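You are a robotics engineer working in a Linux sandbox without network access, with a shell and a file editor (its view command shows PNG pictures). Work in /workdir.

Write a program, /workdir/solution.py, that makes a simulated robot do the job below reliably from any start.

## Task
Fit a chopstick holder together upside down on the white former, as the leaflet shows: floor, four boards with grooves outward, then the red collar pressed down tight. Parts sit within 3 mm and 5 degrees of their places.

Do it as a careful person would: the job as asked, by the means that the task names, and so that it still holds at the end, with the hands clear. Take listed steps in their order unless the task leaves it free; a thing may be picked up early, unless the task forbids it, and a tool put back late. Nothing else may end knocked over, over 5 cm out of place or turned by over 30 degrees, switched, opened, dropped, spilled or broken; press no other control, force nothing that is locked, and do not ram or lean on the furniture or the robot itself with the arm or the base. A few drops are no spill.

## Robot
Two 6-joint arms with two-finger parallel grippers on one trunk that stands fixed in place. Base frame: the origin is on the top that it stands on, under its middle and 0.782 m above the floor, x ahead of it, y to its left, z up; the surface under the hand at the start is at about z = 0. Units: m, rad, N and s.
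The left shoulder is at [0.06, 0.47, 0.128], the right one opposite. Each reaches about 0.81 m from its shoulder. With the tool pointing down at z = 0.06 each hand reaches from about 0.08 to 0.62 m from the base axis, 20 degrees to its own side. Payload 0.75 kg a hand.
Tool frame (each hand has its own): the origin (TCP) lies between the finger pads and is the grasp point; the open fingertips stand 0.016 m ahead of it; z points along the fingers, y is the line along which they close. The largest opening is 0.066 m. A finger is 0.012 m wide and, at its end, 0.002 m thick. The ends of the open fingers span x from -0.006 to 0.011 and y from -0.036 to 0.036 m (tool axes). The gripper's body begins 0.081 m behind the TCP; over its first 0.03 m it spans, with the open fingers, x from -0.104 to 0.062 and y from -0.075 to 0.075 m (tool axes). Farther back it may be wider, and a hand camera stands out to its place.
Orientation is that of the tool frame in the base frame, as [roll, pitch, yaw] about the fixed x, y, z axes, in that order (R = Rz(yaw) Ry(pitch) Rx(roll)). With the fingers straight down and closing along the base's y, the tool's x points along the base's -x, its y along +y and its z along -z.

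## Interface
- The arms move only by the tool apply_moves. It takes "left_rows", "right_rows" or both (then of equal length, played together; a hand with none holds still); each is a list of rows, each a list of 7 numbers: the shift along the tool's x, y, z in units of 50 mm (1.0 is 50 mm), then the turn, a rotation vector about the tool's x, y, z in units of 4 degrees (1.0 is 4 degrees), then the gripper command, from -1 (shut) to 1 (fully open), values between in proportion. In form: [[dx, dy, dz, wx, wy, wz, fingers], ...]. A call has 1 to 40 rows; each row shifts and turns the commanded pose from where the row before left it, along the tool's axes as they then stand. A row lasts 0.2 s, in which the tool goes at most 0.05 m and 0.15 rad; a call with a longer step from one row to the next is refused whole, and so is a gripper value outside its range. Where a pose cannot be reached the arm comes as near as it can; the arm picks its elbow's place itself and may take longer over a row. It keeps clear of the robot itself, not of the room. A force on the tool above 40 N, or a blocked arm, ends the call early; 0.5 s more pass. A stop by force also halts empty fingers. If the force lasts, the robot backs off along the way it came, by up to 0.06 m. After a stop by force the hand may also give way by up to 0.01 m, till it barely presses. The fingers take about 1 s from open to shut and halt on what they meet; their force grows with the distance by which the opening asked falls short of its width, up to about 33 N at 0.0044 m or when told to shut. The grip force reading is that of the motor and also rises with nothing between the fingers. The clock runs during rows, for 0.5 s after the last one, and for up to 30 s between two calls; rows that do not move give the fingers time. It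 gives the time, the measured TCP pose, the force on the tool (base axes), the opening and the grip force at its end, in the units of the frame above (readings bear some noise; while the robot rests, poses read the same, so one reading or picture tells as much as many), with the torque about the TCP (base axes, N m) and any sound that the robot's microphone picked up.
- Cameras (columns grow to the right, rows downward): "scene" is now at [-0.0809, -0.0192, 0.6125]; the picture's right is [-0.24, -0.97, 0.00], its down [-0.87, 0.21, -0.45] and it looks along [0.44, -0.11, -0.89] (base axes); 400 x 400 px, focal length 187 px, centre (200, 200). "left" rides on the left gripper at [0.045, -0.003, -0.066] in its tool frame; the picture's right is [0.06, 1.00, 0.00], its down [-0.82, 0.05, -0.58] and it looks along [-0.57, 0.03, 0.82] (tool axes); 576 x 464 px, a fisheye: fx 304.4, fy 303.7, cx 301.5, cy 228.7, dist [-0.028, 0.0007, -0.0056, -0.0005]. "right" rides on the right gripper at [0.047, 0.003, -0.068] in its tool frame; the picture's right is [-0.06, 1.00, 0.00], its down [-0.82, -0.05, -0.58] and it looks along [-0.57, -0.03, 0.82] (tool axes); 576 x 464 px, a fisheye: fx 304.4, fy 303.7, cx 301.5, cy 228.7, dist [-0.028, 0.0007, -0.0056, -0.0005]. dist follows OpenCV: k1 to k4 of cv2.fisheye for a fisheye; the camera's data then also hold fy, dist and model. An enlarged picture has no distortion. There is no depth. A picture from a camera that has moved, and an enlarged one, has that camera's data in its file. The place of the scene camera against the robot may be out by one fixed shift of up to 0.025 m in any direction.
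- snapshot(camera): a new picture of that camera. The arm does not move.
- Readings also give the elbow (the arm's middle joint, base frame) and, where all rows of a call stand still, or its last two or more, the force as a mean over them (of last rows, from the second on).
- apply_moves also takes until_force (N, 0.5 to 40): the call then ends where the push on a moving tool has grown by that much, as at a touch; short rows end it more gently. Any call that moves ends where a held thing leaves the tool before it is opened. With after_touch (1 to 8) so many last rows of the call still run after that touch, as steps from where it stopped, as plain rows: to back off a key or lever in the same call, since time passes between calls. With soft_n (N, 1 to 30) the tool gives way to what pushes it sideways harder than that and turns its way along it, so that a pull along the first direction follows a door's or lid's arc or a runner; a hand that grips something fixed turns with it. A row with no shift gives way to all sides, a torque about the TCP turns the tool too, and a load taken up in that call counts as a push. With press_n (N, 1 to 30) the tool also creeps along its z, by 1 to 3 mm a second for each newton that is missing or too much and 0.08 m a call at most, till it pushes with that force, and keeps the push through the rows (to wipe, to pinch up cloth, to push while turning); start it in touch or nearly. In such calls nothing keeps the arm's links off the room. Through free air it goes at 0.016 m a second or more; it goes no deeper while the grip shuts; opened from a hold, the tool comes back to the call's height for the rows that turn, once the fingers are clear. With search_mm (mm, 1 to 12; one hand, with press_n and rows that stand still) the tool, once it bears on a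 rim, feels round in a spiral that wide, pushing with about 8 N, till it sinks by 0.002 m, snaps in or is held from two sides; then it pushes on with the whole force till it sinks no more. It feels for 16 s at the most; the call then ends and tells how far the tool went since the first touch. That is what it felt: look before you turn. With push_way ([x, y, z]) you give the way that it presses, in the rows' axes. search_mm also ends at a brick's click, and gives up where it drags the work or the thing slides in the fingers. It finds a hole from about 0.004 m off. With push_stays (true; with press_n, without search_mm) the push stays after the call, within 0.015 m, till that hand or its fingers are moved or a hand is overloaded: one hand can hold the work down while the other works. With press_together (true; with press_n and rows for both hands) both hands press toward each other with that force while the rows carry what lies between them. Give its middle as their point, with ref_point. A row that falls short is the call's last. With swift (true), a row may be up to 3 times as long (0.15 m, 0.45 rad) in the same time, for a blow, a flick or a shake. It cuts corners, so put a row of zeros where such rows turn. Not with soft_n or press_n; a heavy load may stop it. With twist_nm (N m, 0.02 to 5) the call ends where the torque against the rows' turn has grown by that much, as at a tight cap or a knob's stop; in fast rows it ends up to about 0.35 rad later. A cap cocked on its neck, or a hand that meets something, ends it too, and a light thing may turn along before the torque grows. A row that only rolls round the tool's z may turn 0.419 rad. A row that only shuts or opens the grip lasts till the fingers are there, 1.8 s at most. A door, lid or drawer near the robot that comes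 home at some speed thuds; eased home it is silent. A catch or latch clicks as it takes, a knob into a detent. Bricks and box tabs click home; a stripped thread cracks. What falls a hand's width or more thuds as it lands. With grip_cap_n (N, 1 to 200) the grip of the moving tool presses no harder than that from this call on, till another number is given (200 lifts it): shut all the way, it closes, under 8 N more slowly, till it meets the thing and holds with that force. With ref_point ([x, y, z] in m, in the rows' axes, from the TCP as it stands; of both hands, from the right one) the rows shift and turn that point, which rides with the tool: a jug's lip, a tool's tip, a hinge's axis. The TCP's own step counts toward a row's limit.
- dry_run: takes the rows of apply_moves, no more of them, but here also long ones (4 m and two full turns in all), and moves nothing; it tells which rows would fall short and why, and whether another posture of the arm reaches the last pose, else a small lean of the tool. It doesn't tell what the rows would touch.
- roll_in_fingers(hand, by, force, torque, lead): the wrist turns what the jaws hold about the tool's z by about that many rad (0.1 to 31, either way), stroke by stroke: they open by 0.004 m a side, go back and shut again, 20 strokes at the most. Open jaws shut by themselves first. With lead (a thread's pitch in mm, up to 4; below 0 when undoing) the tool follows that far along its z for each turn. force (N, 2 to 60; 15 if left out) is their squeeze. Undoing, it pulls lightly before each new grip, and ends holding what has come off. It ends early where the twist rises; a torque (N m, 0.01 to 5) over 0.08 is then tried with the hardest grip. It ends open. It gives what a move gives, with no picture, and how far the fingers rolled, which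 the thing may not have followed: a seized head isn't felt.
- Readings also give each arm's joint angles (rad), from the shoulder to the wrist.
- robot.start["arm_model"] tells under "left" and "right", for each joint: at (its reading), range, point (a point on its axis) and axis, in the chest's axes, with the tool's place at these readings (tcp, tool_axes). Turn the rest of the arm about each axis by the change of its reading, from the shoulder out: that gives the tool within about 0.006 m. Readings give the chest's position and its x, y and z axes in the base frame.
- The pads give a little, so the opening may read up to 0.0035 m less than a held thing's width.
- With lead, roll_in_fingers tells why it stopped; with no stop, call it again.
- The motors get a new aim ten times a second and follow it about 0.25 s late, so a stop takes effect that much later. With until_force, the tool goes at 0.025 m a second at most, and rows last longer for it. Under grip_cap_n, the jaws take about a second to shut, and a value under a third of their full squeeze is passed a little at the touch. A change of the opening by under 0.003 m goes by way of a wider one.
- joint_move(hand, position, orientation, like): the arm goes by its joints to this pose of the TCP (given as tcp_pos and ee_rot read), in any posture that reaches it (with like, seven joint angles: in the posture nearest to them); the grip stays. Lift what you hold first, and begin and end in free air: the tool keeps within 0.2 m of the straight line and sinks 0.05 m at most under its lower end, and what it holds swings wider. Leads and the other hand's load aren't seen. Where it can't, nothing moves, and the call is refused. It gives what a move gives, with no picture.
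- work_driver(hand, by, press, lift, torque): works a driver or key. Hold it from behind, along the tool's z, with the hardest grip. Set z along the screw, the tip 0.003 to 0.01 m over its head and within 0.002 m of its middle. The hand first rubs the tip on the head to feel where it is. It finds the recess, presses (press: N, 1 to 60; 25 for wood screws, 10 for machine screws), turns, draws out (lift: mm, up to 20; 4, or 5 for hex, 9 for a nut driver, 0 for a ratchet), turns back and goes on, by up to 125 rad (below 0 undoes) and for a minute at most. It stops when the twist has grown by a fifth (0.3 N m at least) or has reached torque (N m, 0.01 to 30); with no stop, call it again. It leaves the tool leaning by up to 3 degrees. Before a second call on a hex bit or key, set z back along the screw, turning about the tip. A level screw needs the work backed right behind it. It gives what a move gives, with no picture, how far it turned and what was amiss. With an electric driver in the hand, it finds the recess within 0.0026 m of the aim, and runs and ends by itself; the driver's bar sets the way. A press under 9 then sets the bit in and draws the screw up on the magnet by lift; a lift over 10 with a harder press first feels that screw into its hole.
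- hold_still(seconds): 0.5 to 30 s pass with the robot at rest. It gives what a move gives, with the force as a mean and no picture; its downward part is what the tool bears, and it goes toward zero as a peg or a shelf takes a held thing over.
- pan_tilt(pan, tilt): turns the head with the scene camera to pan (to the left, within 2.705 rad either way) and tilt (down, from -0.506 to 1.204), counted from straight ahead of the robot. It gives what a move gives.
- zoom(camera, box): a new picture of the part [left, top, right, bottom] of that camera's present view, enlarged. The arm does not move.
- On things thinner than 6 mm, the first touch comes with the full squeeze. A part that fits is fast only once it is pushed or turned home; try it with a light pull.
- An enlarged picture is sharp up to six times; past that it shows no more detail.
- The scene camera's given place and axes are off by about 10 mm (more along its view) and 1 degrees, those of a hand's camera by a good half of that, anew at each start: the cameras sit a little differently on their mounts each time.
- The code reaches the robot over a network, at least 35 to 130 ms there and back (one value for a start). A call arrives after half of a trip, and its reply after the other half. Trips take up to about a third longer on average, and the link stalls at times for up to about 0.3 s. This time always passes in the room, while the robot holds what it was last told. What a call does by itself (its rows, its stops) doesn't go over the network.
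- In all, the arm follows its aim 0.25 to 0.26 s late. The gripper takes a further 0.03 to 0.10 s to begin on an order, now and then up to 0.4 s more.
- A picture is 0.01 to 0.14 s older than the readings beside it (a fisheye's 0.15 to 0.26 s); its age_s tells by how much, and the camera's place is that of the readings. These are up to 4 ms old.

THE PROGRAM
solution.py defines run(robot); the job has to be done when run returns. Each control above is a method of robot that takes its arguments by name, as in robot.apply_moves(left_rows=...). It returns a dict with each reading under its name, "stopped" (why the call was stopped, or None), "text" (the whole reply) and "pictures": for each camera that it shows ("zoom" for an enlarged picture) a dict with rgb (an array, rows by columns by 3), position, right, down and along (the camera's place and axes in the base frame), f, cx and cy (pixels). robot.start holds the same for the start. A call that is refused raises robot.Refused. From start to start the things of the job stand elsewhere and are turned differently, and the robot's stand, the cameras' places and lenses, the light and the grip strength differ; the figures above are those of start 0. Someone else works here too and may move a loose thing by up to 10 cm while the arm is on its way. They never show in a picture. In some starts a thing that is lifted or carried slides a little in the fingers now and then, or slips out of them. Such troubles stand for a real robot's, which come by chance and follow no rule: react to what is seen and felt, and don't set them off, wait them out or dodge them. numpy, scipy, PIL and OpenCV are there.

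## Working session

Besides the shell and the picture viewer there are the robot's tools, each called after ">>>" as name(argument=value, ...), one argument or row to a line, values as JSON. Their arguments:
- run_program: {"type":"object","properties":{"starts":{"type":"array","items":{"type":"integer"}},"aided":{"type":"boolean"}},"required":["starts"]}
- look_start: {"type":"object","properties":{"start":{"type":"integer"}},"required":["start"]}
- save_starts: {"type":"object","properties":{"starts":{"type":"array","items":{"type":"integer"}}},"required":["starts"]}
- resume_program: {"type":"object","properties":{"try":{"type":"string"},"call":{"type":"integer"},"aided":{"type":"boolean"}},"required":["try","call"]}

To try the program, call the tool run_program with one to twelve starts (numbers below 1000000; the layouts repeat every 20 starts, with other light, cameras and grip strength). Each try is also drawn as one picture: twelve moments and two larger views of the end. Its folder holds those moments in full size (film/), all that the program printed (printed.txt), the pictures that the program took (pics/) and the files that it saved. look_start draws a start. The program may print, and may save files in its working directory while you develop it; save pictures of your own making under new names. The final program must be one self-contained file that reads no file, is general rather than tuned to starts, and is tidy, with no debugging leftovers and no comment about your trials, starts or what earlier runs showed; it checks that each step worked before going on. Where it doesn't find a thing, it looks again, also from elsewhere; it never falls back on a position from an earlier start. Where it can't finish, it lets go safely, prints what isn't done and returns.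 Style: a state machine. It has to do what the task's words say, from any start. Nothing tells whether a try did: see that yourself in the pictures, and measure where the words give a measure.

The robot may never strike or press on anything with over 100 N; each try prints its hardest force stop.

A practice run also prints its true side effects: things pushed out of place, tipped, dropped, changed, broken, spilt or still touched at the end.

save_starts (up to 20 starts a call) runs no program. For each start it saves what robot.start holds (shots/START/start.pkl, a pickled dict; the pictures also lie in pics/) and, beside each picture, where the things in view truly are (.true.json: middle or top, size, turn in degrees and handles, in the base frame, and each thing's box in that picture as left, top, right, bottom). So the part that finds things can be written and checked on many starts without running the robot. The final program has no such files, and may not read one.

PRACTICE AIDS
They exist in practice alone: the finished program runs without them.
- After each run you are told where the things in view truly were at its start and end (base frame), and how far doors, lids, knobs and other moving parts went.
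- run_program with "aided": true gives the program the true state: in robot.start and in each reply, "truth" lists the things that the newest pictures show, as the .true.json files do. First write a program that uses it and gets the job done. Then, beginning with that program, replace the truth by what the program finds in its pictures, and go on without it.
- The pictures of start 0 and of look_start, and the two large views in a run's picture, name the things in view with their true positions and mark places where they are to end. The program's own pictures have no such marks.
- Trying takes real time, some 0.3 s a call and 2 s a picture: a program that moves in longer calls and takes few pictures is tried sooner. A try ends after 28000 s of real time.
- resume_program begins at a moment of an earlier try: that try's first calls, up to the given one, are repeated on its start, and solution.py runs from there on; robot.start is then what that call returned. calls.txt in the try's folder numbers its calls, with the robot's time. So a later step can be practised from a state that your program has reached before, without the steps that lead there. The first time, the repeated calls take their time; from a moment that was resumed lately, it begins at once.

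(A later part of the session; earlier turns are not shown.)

>>> run_program(
  starts=[800,801,802,803,804,805,806,807,808,809,810,811],
)

```text
start 800: the program ran to its end; ended at 697 s after 468 calls; force stops 0; side effects: none; picture: runs/049_start800/film.png
truly, at the start (base frame, m): narrow side board middle [0.251, 0.103, 0.068], turned -87.0 degrees; narrow side board middle [0.369, -0.331, 0.068], turned -94.0 degrees; wide side board middle [0.411, 0.112, 0.068], turned -87.0 degrees; wide side board middle [0.331, 0.108, 0.068], turned -87.0 degrees; floor piece middle [0.282, 0.01, 0.028], turned -87.0 degrees; clamping collar middle [0.262, -0.324, 0.018], turned 4.0 degrees; gluing former middle [0.325, -0.15, 0.06], turned -90.0 degrees; rough wooden holder middle [0.285, 0.27, 0.032], turned -160.0 degrees; parts board middle [0.329, 0.062, 0.014], turned -87.0 degrees; rough wooden holder middle [0.37, 0.29, 0.032], turned -162.0 degrees; rough wooden holder middle [0.455, 0.315, 0.032], turned -157.0 degrees; holder leaflet middle [0.614, -0.074, 0.133], turned -87.0 degrees; rough wooden holder middle [0.58, 0.25, 0.059], turned -62.0 degrees; parts board middle [0.283, -0.361, 0.014], turned -94.0 degrees; rough wooden holder middle [0.35, 0.44, 0.032], turned -110.0 degrees; rough wooden holder middle [0.525, -0.381, 0.059], turned -82.0 degrees
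truly, at the end (base frame, m): narrow side board middle [0.325, -0.121, 0.073], turned 180.0 degrees; narrow side board middle [0.325, -0.179, 0.073], turned 0.0 degrees; wide side board middle [0.354, -0.15, 0.073], turned 90.0 degrees; wide side board middle [0.296, -0.15, 0.073], turned -90.0 degrees; floor piece middle [0.325, -0.15, 0.116], turned -90.0 degrees; clamping collar middle [0.325, -0.15, 0.071], turned 90.0 degrees; rough wooden holder middle [0.35, 0.44, 0.032], turned -110.0 degrees; rough wooden holder middle [0.285, 0.27, 0.032], turned -160.0 degrees; grinder switch middle [0.448, -0.596, 0.068], slid to -0.0 (shut 0.0, open 0.012); speed dial middle [0.339, -0.618, 0.025], turned to 90.0 degrees (shut 0.0, open 180.0); rough wooden holder middle [0.37, 0.29, 0.032], turned -162.0 degrees; angle grinder middle [0.414, -0.587, 0.034], turned -4.0 degrees; hand brush middle [0.32, 0.63, 0.039], turned -82.0 degrees; parts board middle [0.283, -0.361, 0.014], turned -94.0 degrees; rough wooden holder middle [0.455, 0.315, 0.032], turned -157.0 degrees; mounted sanding disc middle [0.535, -0.522, 0.05], turned -4.0 degrees
truly, parts that move: sanding pad turns from 0 (shut) to 360 (open) degrees: -0 at the start, -0 to -0 on the way, -0 at the end; grinder switch slides from 0 (shut) to 12 (open) mm: -0 at the start, -0 to -0 on the way, -0 at the end; speed dial turns from 0 (shut) to 180 (open) degrees: 90 at the start, 90 to 90 on the way, 90 at the end
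The holder is fitted together.

start 801: the program ran to its end; ended at 710 s after 489 calls; force stops 0; side effects: none; picture: runs/049_start801/film.png
truly, at the start (base frame, m): narrow side board middle [0.257, 0.096, 0.068], turned -89.0 degrees; narrow side board middle [0.357, -0.314, 0.068], turned -86.0 degrees; wide side board middle [0.417, 0.098, 0.068], turned -89.0 degrees; wide side board middle [0.337, 0.097, 0.068], turned -89.0 degrees; floor piece middle [0.284, 0.001, 0.028], turned -89.0 degrees; clamping collar middle [0.26, -0.42, 0.018], turned -93.0 degrees; rough wooden holder middle [0.285, 0.27, 0.032], turned -160.0 degrees; parts board middle [0.333, 0.052, 0.014], turned -89.0 degrees; rough wooden holder middle [0.37, 0.29, 0.032], turned -162.0 degrees; gluing former middle [0.325, -0.15, 0.06], turned -90.0 degrees; rough wooden holder middle [0.455, 0.315, 0.032], turned -157.0 degrees; rough wooden holder middle [0.58, 0.25, 0.059], turned -62.0 degrees; rough wooden holder middle [0.35, 0.44, 0.032], turned -110.0 degrees; holder leaflet middle [0.594, -0.076, 0.133], turned -86.0 degrees; parts board middle [0.276, -0.355, 0.014], turned -86.0 degrees; rough wooden holder middle [0.525, -0.381, 0.059], turned -82.0 degrees
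truly, at the end (base frame, m): narrow side board middle [0.325, -0.121, 0.073], turned 180.0 degrees; narrow side board middle [0.325, -0.179, 0.073], turned 0.0 degrees; wide side board middle [0.354, -0.15, 0.073], turned 90.0 degrees; wide side board middle [0.296, -0.15, 0.073], turned -90.0 degrees; floor piece middle [0.325, -0.15, 0.116], turned -90.0 degrees; clamping collar middle [0.325, -0.15, 0.071], turned -90.0 degrees; rough wooden holder middle [0.35, 0.44, 0.032], turned -110.0 degrees; rough wooden holder middle [0.285, 0.27, 0.032], turned -160.0 degrees; grinder switch middle [0.448, -0.596, 0.068], slid to -0.0 (shut 0.0, open 0.012); speed dial middle [0.339, -0.618, 0.025], turned to 90.0 degrees (shut 0.0, open 180.0); rough wooden holder middle [0.37, 0.29, 0.032], turned -162.0 degrees; angle grinder middle [0.414, -0.587, 0.034], turned -4.0 degrees; hand brush middle [0.32, 0.63, 0.039], turned -82.0 degrees; parts board middle [0.276, -0.355, 0.014], turned -86.0 degrees; rough wooden holder middle [0.455, 0.315, 0.032], turned -157.0 degrees; mounted sanding disc middle [0.535, -0.522, 0.05], turned -4.0 degrees
truly, parts that move: grinder switch slides from 0 (shut) to 12 (open) mm: -0 at the start, -0 to -0 on the way, -0 at the end; sanding pad turns from 0 (shut) to 360 (open) degrees: -0 at the start, -0 to -0 on the way, -0 at the end; speed dial turns from 0 (shut) to 180 (open) degrees: 90 at the start, 90 to 90 on the way, 90 at the end
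The holder is fitted together.

start 802: the program ran to its end; ended at 653 s after 431 calls; force stops 0; side effects: none; picture: runs/049_start802/film.png
truly, at the start (base frame, m): narrow side board middle [0.23, 0.092, 0.068], turned -84.0 degrees; narrow side board middle [0.385, -0.34, 0.068], turned -92.0 degrees; wide side board middle [0.389, 0.108, 0.068], turned -84.0 degrees; wide side board middle [0.31, 0.1, 0.068], turned -84.0 degrees; floor piece middle [0.265, 0.0, 0.028], turned -84.0 degrees; clamping collar middle [0.238, -0.398, 0.018], turned 82.0 degrees; gluing former middle [0.325, -0.15, 0.06], turned -90.0 degrees; parts board middle [0.31, 0.055, 0.014], turned -84.0 degrees; rough wooden holder middle [0.285, 0.27, 0.032], turned -160.0 degrees; rough wooden holder middle [0.37, 0.29, 0.032], turned -162.0 degrees; rough wooden holder middle [0.455, 0.315, 0.032], turned -157.0 degrees; holder leaflet middle [0.601, -0.072, 0.133], turned -83.0 degrees; rough wooden holder middle [0.58, 0.25, 0.059], turned -62.0 degrees; parts board middle [0.3, -0.372, 0.014], turned -92.0 degrees; rough wooden holder middle [0.525, -0.381, 0.059], turned -82.0 degrees; rough wooden holder middle [0.35, 0.44, 0.032], turned -110.0 degrees
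truly, at the end (base frame, m): narrow side board middle [0.325, -0.121, 0.073], turned 180.0 degrees; narrow side board middle [0.325, -0.179, 0.073], turned 0.0 degrees; wide side board middle [0.354, -0.15, 0.073], turned 90.0 degrees; wide side board middle [0.296, -0.15, 0.073], turned -90.0 degrees; floor piece middle [0.325, -0.15, 0.116], turned -90.0 degrees; clamping collar middle [0.325, -0.15, 0.071], turned -90.0 degrees; rough wooden holder middle [0.35, 0.44, 0.032], turned -110.0 degrees; grinder switch middle [0.448, -0.596, 0.068], slid to -0.0 (shut 0.0, open 0.012); rough wooden holder middle [0.285, 0.27, 0.032], turned -160.0 degrees; speed dial middle [0.339, -0.618, 0.025], turned to 90.0 degrees (shut 0.0, open 180.0); rough wooden holder middle [0.37, 0.29, 0.032], turned -162.0 degrees; angle grinder middle [0.414, -0.587, 0.034], turned -4.0 degrees; parts board middle [0.3, -0.372, 0.014], turned -92.0 degrees; hand brush middle [0.32, 0.63, 0.039], turned -82.0 degrees; rough wooden holder middle [0.455, 0.315, 0.032], turned -157.0 degrees; mounted sanding disc middle [0.535, -0.522, 0.05], turned -4.0 degrees
truly, parts that move: grinder switch slides from 0 (shut) to 12 (open) mm: -0 at the start, -0 to -0 on the way, -0 at the end; sanding pad turns from 0 (shut) to 360 (open) degrees: -0 at the start, -0 to -0 on the way, -0 at the end; speed dial turns from 0 (shut) to 180 (open) degrees: 90 at the start, 90 to 90 on the way, 90 at the end
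The holder is fitted together.

start 803: the program ran to its end; ended at 666 s after 429 calls; force stops 0; side effects: none; picture: runs/049_start803/film.png
truly, at the start (base frame, m): narrow side board middle [0.213, 0.185, 0.068], turned -86.0 degrees; narrow side board middle [0.379, -0.232, 0.068], turned -83.0 degrees; wide side board middle [0.372, 0.197, 0.068], turned -86.0 degrees; wide side board middle [0.293, 0.191, 0.068], turned -86.0 degrees; floor piece middle [0.245, 0.092, 0.028], turned -86.0 degrees; clamping collar middle [0.253, -0.363, 0.018], turned 172.0 degrees; gluing former middle [0.325, -0.05, 0.06], turned -90.0 degrees; parts board middle [0.291, 0.146, 0.014], turned -86.0 degrees; rough wooden holder middle [0.285, 0.37, 0.032], turned -160.0 degrees; holder leaflet middle [0.577, 0.019, 0.133], turned -90.0 degrees; rough wooden holder middle [0.37, 0.39, 0.032], turned -162.0 degrees; parts board middle [0.299, -0.277, 0.014], turned -83.0 degrees; rough wooden holder middle [0.455, 0.415, 0.032], turned -157.0 degrees; rough wooden holder middle [0.35, 0.54, 0.032], turned -110.0 degrees; rough wooden holder middle [0.525, -0.281, 0.059], turned -82.0 degrees; rough wooden holder middle [0.58, 0.35, 0.059], turned -62.0 degrees
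truly, at the end (base frame, m): narrow side board middle [0.325, -0.021, 0.073], turned 180.0 degrees; narrow side board middle [0.325, -0.079, 0.073], turned 0.0 degrees; wide side board middle [0.354, -0.05, 0.073], turned 90.0 degrees; wide side board middle [0.296, -0.05, 0.073], turned -90.0 degrees; floor piece middle [0.325, -0.05, 0.116], turned -90.0 degrees; clamping collar middle [0.325, -0.05, 0.071], turned -90.0 degrees; rough wooden holder middle [0.285, 0.37, 0.032], turned -160.0 degrees; speed dial middle [0.339, -0.518, 0.025], turned to 90.0 degrees (shut 0.0, open 180.0); grinder switch middle [0.448, -0.496, 0.068], slid to -0.0 (shut 0.0, open 0.012); rough wooden holder middle [0.37, 0.39, 0.032], turned -162.0 degrees; angle grinder middle [0.414, -0.487, 0.034], turned -4.0 degrees; rough wooden holder middle [0.35, 0.54, 0.032], turned -110.0 degrees; rough wooden holder middle [0.455, 0.415, 0.032], turned -157.0 degrees; sanding pad middle [0.535, -0.433, 0.049], turned to -0.0 degrees (shut 0.0, open 360.0); mounted sanding disc middle [0.535, -0.422, 0.05], turned -4.0 degrees; parts board middle [0.299, -0.277, 0.014], turned -83.0 degrees
truly, parts that move: sanding pad turns from 0 (shut) to 360 (open) degrees: -0 at the start, -0 to -0 on the way, -0 at the end; grinder switch slides from 0 (shut) to 12 (open) mm: -0 at the start, -0 to -0 on the way, -0 at the end; speed dial turns from 0 (shut) to 180 (open) degrees: 90 at the start, 90 to 90 on the way, 90 at the end
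The holder is fitted together.

start 804: the program ran to its end; ended at 686 s after 433 calls; force stops 0; side effects: none; picture: runs/049_start804/film.png
truly, at the start (base frame, m): narrow side board middle [0.255, 0.092, 0.068], turned -85.0 degrees; narrow side board middle [0.43, -0.315, 0.068], turned -90.0 degrees; wide side board middle [0.414, 0.107, 0.068], turned -85.0 degrees; wide side board middle [0.335, 0.1, 0.068], turned -85.0 degrees; floor piece middle [0.289, 0.0, 0.028], turned -85.0 degrees; clamping collar middle [0.221, -0.328, 0.018], turned 0.0 degrees; gluing former middle [0.325, -0.15, 0.06], turned -90.0 degrees; rough wooden holder middle [0.285, 0.27, 0.032], turned -160.0 degrees; rough wooden holder middle [0.37, 0.29, 0.032], turned -162.0 degrees; parts board middle [0.334, 0.054, 0.014], turned -85.0 degrees; rough wooden holder middle [0.455, 0.315, 0.032], turned -157.0 degrees; parts board middle [0.345, -0.35, 0.014], turned -90.0 degrees; holder leaflet middle [0.621, -0.084, 0.133], turned -87.0 degrees; rough wooden holder middle [0.35, 0.44, 0.032], turned -110.0 degrees; rough wooden holder middle [0.58, 0.25, 0.059], turned -62.0 degrees; rough wooden holder middle [0.525, -0.381, 0.059], turned -82.0 degrees
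truly, at the end (base frame, m): narrow side board middle [0.325, -0.121, 0.073], turned 180.0 degrees; narrow side board middle [0.325, -0.179, 0.073], turned 0.0 degrees; wide side board middle [0.354, -0.15, 0.073], turned 90.0 degrees; wide side board middle [0.296, -0.15, 0.073], turned -90.0 degrees; floor piece middle [0.325, -0.15, 0.116], turned -90.0 degrees; clamping collar middle [0.325, -0.15, 0.07], turned -90.0 degrees; rough wooden holder middle [0.35, 0.44, 0.032], turned -110.0 degrees; grinder switch middle [0.448, -0.596, 0.068], slid to -0.0 (shut 0.0, open 0.012); rough wooden holder middle [0.285, 0.27, 0.032], turned -160.0 degrees; speed dial middle [0.339, -0.618, 0.025], turned to 90.0 degrees (shut 0.0, open 180.0); rough wooden holder middle [0.37, 0.29, 0.032], turned -162.0 degrees; angle grinder middle [0.414, -0.587, 0.034], turned -4.0 degrees; hand brush middle [0.32, 0.63, 0.039], turned -82.0 degrees; parts board middle [0.345, -0.35, 0.014], turned -90.0 degrees; rough wooden holder middle [0.455, 0.315, 0.032], turned -157.0 degrees; mounted sanding disc middle [0.535, -0.522, 0.05], turned -4.0 degrees
truly, parts that move: sanding pad turns from 0 (shut) to 360 (open) degrees: -0 at the start, -0 to -0 on the way, -0 at the end; grinder switch slides from 0 (shut) to 12 (open) mm: -0 at the start, -0 to -0 on the way, -0 at the end; speed dial turns from 0 (shut) to 180 (open) degrees: 90 at the start, 90 to 90 on the way, 90 at the end
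The holder is fitted together.

start 805: the program ran to its end; ended at 641 s after 419 calls; force stops 0; side effects: none; picture: runs/049_start805/film.png
truly, at the start (base frame, m): narrow side board middle [0.185, 0.161, 0.068], turned -87.0 degrees; narrow side board middle [0.347, -0.281, 0.068], turned -93.0 degrees; wide side board middle [0.345, 0.168, 0.068], turned -87.0 degrees; wide side board middle [0.265, 0.164, 0.068], turned -87.0 degrees; floor piece middle [0.214, 0.067, 0.028], turned -87.0 degrees; clamping collar middle [0.233, -0.375, 0.018], turned 58.0 degrees; gluing former middle [0.275, -0.1, 0.06], turned -90.0 degrees; holder leaflet middle [0.512, -0.011, 0.133], turned -88.0 degrees; rough wooden holder middle [0.235, 0.32, 0.032], turned -160.0 degrees; parts board middle [0.262, 0.119, 0.014], turned -87.0 degrees; rough wooden holder middle [0.32, 0.34, 0.032], turned -162.0 degrees; rough wooden holder middle [0.405, 0.365, 0.032], turned -157.0 degrees; rough wooden holder middle [0.53, 0.3, 0.059], turned -62.0 degrees; rough wooden holder middle [0.475, -0.331, 0.059], turned -82.0 degrees; parts board middle [0.261, -0.312, 0.014], turned -93.0 degrees; rough wooden holder middle [0.3, 0.49, 0.032], turned -110.0 degrees
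truly, at the end (base frame, m): narrow side board middle [0.275, -0.071, 0.073], turned 180.0 degrees; narrow side board middle [0.275, -0.129, 0.073], turned 0.0 degrees; wide side board middle [0.304, -0.1, 0.073], turned 90.0 degrees; wide side board middle [0.246, -0.1, 0.073], turned -90.0 degrees; floor piece middle [0.275, -0.1, 0.116], turned -90.0 degrees; clamping collar middle [0.275, -0.1, 0.071], turned -90.0 degrees; grinder switch middle [0.398, -0.546, 0.068], slid to -0.0 (shut 0.0, open 0.012); rough wooden holder middle [0.32, 0.34, 0.032], turned -162.0 degrees; rough wooden holder middle [0.235, 0.32, 0.032], turned -160.0 degrees; angle grinder middle [0.364, -0.537, 0.034], turned -4.0 degrees; rough wooden holder middle [0.3, 0.49, 0.032], turned -110.0 degrees; speed dial middle [0.289, -0.568, 0.025], turned to 90.0 degrees (shut 0.0, open 180.0); rough wooden holder middle [0.405, 0.365, 0.032], turned -157.0 degrees; sanding pad middle [0.485, -0.483, 0.049], turned to -0.0 degrees (shut 0.0, open 360.0); mounted sanding disc middle [0.485, -0.472, 0.05], turned -4.0 degrees; rough wooden holder middle [0.475, -0.331, 0.059], turned -82.0 degrees
truly, parts that move: grinder switch slides from 0 (shut) to 12 (open) mm: -0 at the start, -0 to -0 on the way, -0 at the end; sanding pad turns from 0 (shut) to 360 (open) degrees: -0 at the start, -0 to -0 on the way, -0 at the end; speed dial turns from 0 (shut) to 180 (open) degrees: 90 at the start, 90 to 90 on the way, 90 at the end
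The holder is fitted together.

start 806: the program ran to its end; ended at 767 s after 480 calls; force stops 0; side effects: none; picture: runs/049_start806/film.png
truly, at the start (base frame, m): narrow side board middle [0.224, 0.21, 0.068], turned -93.0 degrees; narrow side board middle [0.398, -0.247, 0.068], turned -93.0 degrees; wide side board middle [0.384, 0.203, 0.068], turned -93.0 degrees; wide side board middle [0.304, 0.207, 0.068], turned -93.0 degrees; floor piece middle [0.246, 0.114, 0.028], turned -93.0 degrees; clamping collar middle [0.215, -0.359, 0.017], turned 171.0 degrees; gluing former middle [0.325, -0.05, 0.06], turned -90.0 degrees; rough wooden holder middle [0.285, 0.37, 0.032], turned -160.0 degrees; rough wooden holder middle [0.37, 0.39, 0.032], turned -162.0 degrees; rough wooden holder middle [0.455, 0.415, 0.032], turned -157.0 degrees; parts board middle [0.298, 0.162, 0.014], turned -93.0 degrees; rough wooden holder middle [0.35, 0.54, 0.032], turned -110.0 degrees; holder leaflet middle [0.549, 0.073, 0.133], turned -92.0 degrees; rough wooden holder middle [0.58, 0.35, 0.059], turned -62.0 degrees; parts board middle [0.312, -0.279, 0.014], turned -93.0 degrees; wood chip middle [0.54, 0.494, 0.004], turned 108.0 degrees
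truly, at the end (base frame, m): narrow side board middle [0.325, -0.021, 0.073], turned 180.0 degrees; narrow side board middle [0.325, -0.079, 0.073], turned 0.0 degrees; wide side board middle [0.354, -0.05, 0.073], turned 90.0 degrees; wide side board middle [0.296, -0.05, 0.073], turned -90.0 degrees; floor piece middle [0.325, -0.05, 0.116], turned -90.0 degrees; clamping collar middle [0.325, -0.05, 0.071], turned 90.0 degrees; rough wooden holder middle [0.285, 0.37, 0.032], turned -160.0 degrees; speed dial middle [0.339, -0.518, 0.025], turned to 90.0 degrees (shut 0.0, open 180.0); rough wooden holder middle [0.37, 0.39, 0.032], turned -162.0 degrees; grinder switch middle [0.448, -0.496, 0.068], slid to -0.0 (shut 0.0, open 0.012); angle grinder middle [0.414, -0.487, 0.034], turned -4.0 degrees; rough wooden holder middle [0.35, 0.54, 0.032], turned -110.0 degrees; rough wooden holder middle [0.455, 0.415, 0.032], turned -157.0 degrees; sanding pad middle [0.535, -0.433, 0.049], turned to -0.0 degrees (shut 0.0, open 360.0); mounted sanding disc middle [0.535, -0.422, 0.05], turned -4.0 degrees; parts board middle [0.312, -0.279, 0.014], turned -93.0 degrees
truly, parts that move: grinder switch slides from 0 (shut) to 12 (open) mm: -0 at the start, -0 to -0 on the way, -0 at the end; sanding pad turns from 0 (shut) to 360 (open) degrees: -0 at the start, -0 to -0 on the way, -0 at the end; speed dial turns from 0 (shut) to 180 (open) degrees: 90 at the start, 90 to 90 on the way, 90 at the end
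The holder is fitted together.

start 807: the program ran to its end; ended at 692 s after 435 calls; force stops 0; side effects: none; picture: runs/049_start807/film.png
truly, at the start (base frame, m): narrow side board middle [0.239, 0.216, 0.068], turned -95.0 degrees; narrow side board middle [0.381, -0.238, 0.068], turned -79.0 degrees; wide side board middle [0.399, 0.201, 0.068], turned -95.0 degrees; wide side board middle [0.319, 0.209, 0.068], turned -95.0 degrees; floor piece middle [0.256, 0.119, 0.028], turned -95.0 degrees; clamping collar middle [0.234, -0.321, 0.018], turned -141.0 degrees; grinder switch middle [0.448, -0.496, 0.068], slid to -0.0 (shut 0.0, open 0.012); angle grinder middle [0.414, -0.487, 0.034], turned -4.0 degrees; speed dial middle [0.339, -0.518, 0.025], turned to 90.0 degrees (shut 0.0, open 180.0); sanding pad middle [0.535, -0.432, 0.049], turned to -0.0 degrees (shut 0.0, open 360.0); mounted sanding disc middle [0.535, -0.422, 0.05], turned -4.0 degrees; rough wooden holder middle [0.285, 0.37, 0.032], turned -160.0 degrees; rough wooden holder middle [0.37, 0.39, 0.032], turned -162.0 degrees; rough wooden holder middle [0.525, -0.281, 0.059], turned -82.0 degrees; parts board middle [0.305, -0.289, 0.014], turned -79.0 degrees; rough wooden holder middle [0.455, 0.415, 0.032], turned -157.0 degrees
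truly, at the end (base frame, m): narrow side board middle [0.325, -0.021, 0.073], turned 180.0 degrees; narrow side board middle [0.325, -0.079, 0.073], turned 0.0 degrees; wide side board middle [0.354, -0.05, 0.073], turned 90.0 degrees; wide side board middle [0.296, -0.05, 0.073], turned -90.0 degrees; floor piece middle [0.325, -0.05, 0.116], turned -90.0 degrees; clamping collar middle [0.325, -0.05, 0.071], turned -90.0 degrees; rough wooden holder middle [0.285, 0.37, 0.032], turned -160.0 degrees; grinder switch middle [0.448, -0.496, 0.068], slid to -0.0 (shut 0.0, open 0.012); speed dial middle [0.339, -0.518, 0.025], turned to 90.0 degrees (shut 0.0, open 180.0); rough wooden holder middle [0.37, 0.39, 0.032], turned -162.0 degrees; angle grinder middle [0.414, -0.487, 0.034], turned -4.0 degrees; rough wooden holder middle [0.35, 0.54, 0.032], turned -110.0 degrees; rough wooden holder middle [0.455, 0.415, 0.032], turned -157.0 degrees; sanding pad middle [0.535, -0.432, 0.049], turned to -0.0 degrees (shut 0.0, open 360.0); mounted sanding disc middle [0.535, -0.422, 0.05], turned -4.0 degrees; parts board middle [0.305, -0.289, 0.014], turned -79.0 degrees
truly, parts that move: grinder switch slides from 0 (shut) to 12 (open) mm: -0 at the start, -0 to -0 on the way, -0 at the end; speed dial turns from 0 (shut) to 180 (open) degrees: 90 at the start, 90 to 90 on the way, 90 at the end; sanding pad turns from 0 (shut) to 360 (open) degrees: -0 at the start, -0 to -0 on the way, -0 at the end
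The holder is fitted together.

start 808: the program ran to its end; ended at 731 s after 486 calls; force stops 0; side effects: none; picture: runs/049_start808/film.png
truly, at the start (base frame, m): narrow side board middle [0.18, 0.173, 0.068], turned -91.0 degrees; narrow side board middle [0.38, -0.293, 0.068], turned -93.0 degrees; wide side board middle [0.34, 0.171, 0.068], turned -91.0 degrees; wide side board middle [0.26, 0.172, 0.068], turned -91.0 degrees; floor piece middle [0.204, 0.078, 0.028], turned -91.0 degrees; clamping collar middle [0.172, -0.305, 0.018], turned 143.0 degrees; gluing former middle [0.275, -0.1, 0.06], turned -90.0 degrees; rough wooden holder middle [0.32, 0.34, 0.032], turned -162.0 degrees; rough wooden holder middle [0.405, 0.365, 0.032], turned -157.0 degrees; parts board middle [0.255, 0.127, 0.014], turned -91.0 degrees; rough wooden holder middle [0.235, 0.32, 0.032], turned -160.0 degrees; holder leaflet middle [0.546, -0.041, 0.133], turned -93.0 degrees; rough wooden holder middle [0.53, 0.3, 0.059], turned -62.0 degrees; rough wooden holder middle [0.3, 0.49, 0.032], turned -110.0 degrees; wood chip middle [0.49, 0.444, 0.004], turned 108.0 degrees; wood chip middle [0.475, 0.5, 0.003], turned 134.0 degrees
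truly, at the end (base frame, m): narrow side board middle [0.275, -0.071, 0.073], turned 180.0 degrees; narrow side board middle [0.275, -0.129, 0.073], turned 0.0 degrees; wide side board middle [0.304, -0.1, 0.073], turned 90.0 degrees; wide side board middle [0.246, -0.1, 0.073], turned -90.0 degrees; floor piece middle [0.275, -0.1, 0.116], turned -90.0 degrees; clamping collar middle [0.275, -0.1, 0.071], turned 90.0 degrees; grinder switch middle [0.398, -0.546, 0.068], slid to -0.0 (shut 0.0, open 0.012); rough wooden holder middle [0.32, 0.34, 0.032], turned -162.0 degrees; angle grinder middle [0.364, -0.537, 0.034], turned -4.0 degrees; speed dial middle [0.289, -0.568, 0.025], turned to 90.0 degrees (shut 0.0, open 180.0); rough wooden holder middle [0.235, 0.32, 0.032], turned -160.0 degrees; rough wooden holder middle [0.3, 0.49, 0.032], turned -110.0 degrees; rough wooden holder middle [0.405, 0.365, 0.032], turned -157.0 degrees; sanding pad middle [0.485, -0.483, 0.049], turned to -0.0 degrees (shut 0.0, open 360.0); mounted sanding disc middle [0.485, -0.472, 0.05], turned -4.0 degrees; parts board middle [0.294, -0.324, 0.014], turned -93.0 degrees
truly, parts that move: grinder switch slides from 0 (shut) to 12 (open) mm: -0 at the start, -0 to -0 on the way, -0 at the end; sanding pad turns from 0 (shut) to 360 (open) degrees: -0 at the start, -0 to -0 on the way, -0 at the end; speed dial turns from 0 (shut) to 180 (open) degrees: 90 at the start, 90 to 90 on the way, 90 at the end
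Trouble in PLACE_COLLAR: the part has slipped out of the right hand
Trouble in RECOVER: stopped in row 1 (right hand): the held thing left the tool; the commanded pose is now the measured one
The holder is fitted together.

start 809: the program ran to its end; ended at 637 s after 400 calls; force stops 0; side effects: none; picture: runs/049_start809/film.png
truly, at the start (base frame, m): narrow side board middle [0.26, 0.198, 0.068], turned -89.0 degrees; narrow side board middle [0.432, -0.221, 0.068], turned -89.0 degrees; wide side board middle [0.42, 0.2, 0.068], turned -89.0 degrees; wide side board middle [0.34, 0.199, 0.068], turned -89.0 degrees; floor piece middle [0.287, 0.103, 0.028], turned -89.0 degrees; clamping collar middle [0.218, -0.218, 0.017], turned 11.0 degrees; gluing former middle [0.325, -0.05, 0.06], turned -90.0 degrees; rough wooden holder middle [0.285, 0.37, 0.032], turned -160.0 degrees; rough wooden holder middle [0.37, 0.39, 0.032], turned -162.0 degrees; holder leaflet middle [0.617, -0.012, 0.133], turned -89.0 degrees; parts board middle [0.348, -0.257, 0.014], turned -89.0 degrees; parts board middle [0.336, 0.154, 0.014], turned -89.0 degrees; rough wooden holder middle [0.455, 0.415, 0.032], turned -157.0 degrees; rough wooden holder middle [0.525, -0.281, 0.059], turned -82.0 degrees; rough wooden holder middle [0.35, 0.54, 0.032], turned -110.0 degrees; rough wooden holder middle [0.58, 0.35, 0.059], turned -62.0 degrees
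truly, at the end (base frame, m): narrow side board middle [0.325, -0.021, 0.073], turned 180.0 degrees; narrow side board middle [0.325, -0.079, 0.073], turned 0.0 degrees; wide side board middle [0.354, -0.05, 0.073], turned 90.0 degrees; wide side board middle [0.296, -0.05, 0.073], turned -90.0 degrees; floor piece middle [0.325, -0.05, 0.116], turned -90.0 degrees; clamping collar middle [0.325, -0.05, 0.071], turned 90.0 degrees; rough wooden holder middle [0.285, 0.37, 0.032], turned -160.0 degrees; grinder switch middle [0.448, -0.496, 0.068], slid to -0.0 (shut 0.0, open 0.012); speed dial middle [0.339, -0.518, 0.025], turned to 90.0 degrees (shut 0.0, open 180.0); rough wooden holder middle [0.37, 0.39, 0.032], turned -162.0 degrees; angle grinder middle [0.414, -0.487, 0.034], turned -4.0 degrees; rough wooden holder middle [0.35, 0.54, 0.032], turned -110.0 degrees; rough wooden holder middle [0.455, 0.415, 0.032], turned -157.0 degrees; sanding pad middle [0.535, -0.432, 0.049], turned to -0.0 degrees (shut 0.0, open 360.0); mounted sanding disc middle [0.535, -0.422, 0.05], turned -4.0 degrees; parts board middle [0.348, -0.257, 0.014], turned -89.0 degrees
truly, parts that move: grinder switch slides from 0 (shut) to 12 (open) mm: -0 at the start, -0 to -0 on the way, -0 at the end; sanding pad turns from 0 (shut) to 360 (open) degrees: -0 at the start, -0 to -0 on the way, -0 at the end; speed dial turns from 0 (shut) to 180 (open) degrees: 90 at the start, 90 to 90 on the way, 90 at the end
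The holder is fitted together.

start 810: the program ran to its end; ended at 761 s after 519 calls; force stops 0; side effects: none; picture: runs/049_start810/film.png
truly, at the start (base frame, m): narrow side board middle [0.241, 0.103, 0.068], turned -88.0 degrees; narrow side board middle [0.426, -0.333, 0.068], turned -94.0 degrees; wide side board middle [0.401, 0.109, 0.068], turned -88.0 degrees; wide side board middle [0.321, 0.106, 0.068], turned -88.0 degrees; floor piece middle [0.27, 0.009, 0.028], turned -88.0 degrees; clamping collar middle [0.285, -0.34, 0.018], turned 82.0 degrees; gluing former middle [0.325, -0.15, 0.06], turned -90.0 degrees; rough wooden holder middle [0.285, 0.27, 0.032], turned -160.0 degrees; parts board middle [0.318, 0.061, 0.014], turned -88.0 degrees; rough wooden holder middle [0.37, 0.29, 0.032], turned -162.0 degrees; holder leaflet middle [0.599, -0.035, 0.133], turned -93.0 degrees; rough wooden holder middle [0.455, 0.315, 0.032], turned -157.0 degrees; parts board middle [0.339, -0.361, 0.014], turned -94.0 degrees; rough wooden holder middle [0.58, 0.25, 0.059], turned -62.0 degrees; rough wooden holder middle [0.35, 0.44, 0.032], turned -110.0 degrees; rough wooden holder middle [0.525, -0.381, 0.059], turned -82.0 degrees
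truly, at the end (base frame, m): narrow side board middle [0.325, -0.121, 0.073], turned 180.0 degrees; narrow side board middle [0.325, -0.179, 0.073], turned 0.0 degrees; wide side board middle [0.354, -0.15, 0.073], turned 90.0 degrees; wide side board middle [0.296, -0.15, 0.073], turned -90.0 degrees; floor piece middle [0.325, -0.15, 0.116], turned -90.0 degrees; clamping collar middle [0.325, -0.15, 0.071], turned 90.0 degrees; rough wooden holder middle [0.35, 0.44, 0.032], turned -110.0 degrees; grinder switch middle [0.448, -0.596, 0.068], slid to -0.0 (shut 0.0, open 0.012); rough wooden holder middle [0.285, 0.27, 0.032], turned -160.0 degrees; speed dial middle [0.339, -0.618, 0.025], turned to 90.0 degrees (shut 0.0, open 180.0); rough wooden holder middle [0.37, 0.29, 0.032], turned -162.0 degrees; angle grinder middle [0.414, -0.587, 0.034], turned -4.0 degrees; hand brush middle [0.32, 0.63, 0.039], turned -82.0 degrees; parts board middle [0.339, -0.361, 0.014], turned -94.0 degrees; rough wooden holder middle [0.455, 0.315, 0.032], turned -157.0 degrees; mounted sanding disc middle [0.535, -0.522, 0.05], turned -4.0 degrees
truly, parts that move: grinder switch slides from 0 (shut) to 12 (open) mm: -0 at the start, -0 to -0 on the way, -0 at the end; sanding pad turns from 0 (shut) to 360 (open) degrees: -0 at the start, -0 to -0 on the way, -0 at the end; speed dial turns from 0 (shut) to 180 (open) degrees: 90 at the start, 90 to 90 on the way, 90 at the end
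The holder is fitted together.

start 811: the program ran to its end; ended at 645 s after 429 calls; force stops 0; side effects: none; picture: runs/049_start811/film.png
truly, at the start (base frame, m): narrow side board middle [0.265, 0.116, 0.068], turned -88.0 degrees; narrow side board middle [0.4, -0.321, 0.068], turned -86.0 degrees; wide side board middle [0.425, 0.122, 0.068], turned -88.0 degrees; wide side board middle [0.345, 0.119, 0.068], turned -88.0 degrees; floor piece middle [0.295, 0.022, 0.028], turned -88.0 degrees; clamping collar middle [0.315, -0.34, 0.018], turned 95.0 degrees; gluing former middle [0.325, -0.15, 0.06], turned -90.0 degrees; rough wooden holder middle [0.285, 0.27, 0.032], turned -160.0 degrees; parts board middle [0.343, 0.074, 0.014], turned -88.0 degrees; rough wooden holder middle [0.37, 0.29, 0.032], turned -162.0 degrees; holder leaflet middle [0.601, -0.11, 0.133], turned -90.0 degrees; rough wooden holder middle [0.455, 0.315, 0.032], turned -157.0 degrees; parts board middle [0.319, -0.362, 0.014], turned -86.0 degrees; rough wooden holder middle [0.58, 0.25, 0.059], turned -62.0 degrees; rough wooden holder middle [0.525, -0.381, 0.059], turned -82.0 degrees; rough wooden holder middle [0.35, 0.44, 0.032], turned -110.0 degrees
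truly, at the end (base frame, m): narrow side board middle [0.325, -0.121, 0.073], turned 180.0 degrees; narrow side board middle [0.325, -0.179, 0.073], turned 0.0 degrees; wide side board middle [0.354, -0.15, 0.073], turned 90.0 degrees; wide side board middle [0.296, -0.15, 0.073], turned -90.0 degrees; floor piece middle [0.325, -0.15, 0.116], turned -90.0 degrees; clamping collar middle [0.325, -0.15, 0.071], turned 90.0 degrees; rough wooden holder middle [0.35, 0.44, 0.032], turned -110.0 degrees; grinder switch middle [0.448, -0.596, 0.068], slid to -0.0 (shut 0.0, open 0.012); rough wooden holder middle [0.285, 0.27, 0.032], turned -160.0 degrees; speed dial middle [0.339, -0.618, 0.025], turned to 90.0 degrees (shut 0.0, open 180.0); rough wooden holder middle [0.37, 0.29, 0.032], turned -162.0 degrees; angle grinder middle [0.414, -0.587, 0.034], turned -4.0 degrees; hand brush middle [0.32, 0.63, 0.039], turned -82.0 degrees; parts board middle [0.319, -0.362, 0.014], turned -86.0 degrees; rough wooden holder middle [0.455, 0.315, 0.032], turned -157.0 degrees; mounted sanding disc middle [0.535, -0.522, 0.05], turned -4.0 degrees
truly, parts that move: grinder switch slides from 0 (shut) to 12 (open) mm: -0 at the start, -0 to -0 on the way, -0 at the end; sanding pad turns from 0 (shut) to 360 (open) degrees: -0 at the start, -0 to -0 on the way, -0 at the end; speed dial turns from 0 (shut) to 180 (open) degrees: 90 at the start, 90 to 90 on the way, 90 at the end
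The holder is fitted together.
```

```bash
cd /workdir && wc -l solution.py && md5sum solution.py && ls && ls -d runs/* 2>/dev/null | tail -5; grep -n "open(\|pickle\|truth\|np.load\|imwrite" solution.py | head
```

```text
1946 solution.py
0173e14c42e85eff86c3fe70b514014a  solution.py
__pycache__
dev
pics
runs
shots
solution.py
src
start0
tools
runs/049_start807
runs/049_start808
runs/049_start809
runs/049_start810
runs/049_start811
```

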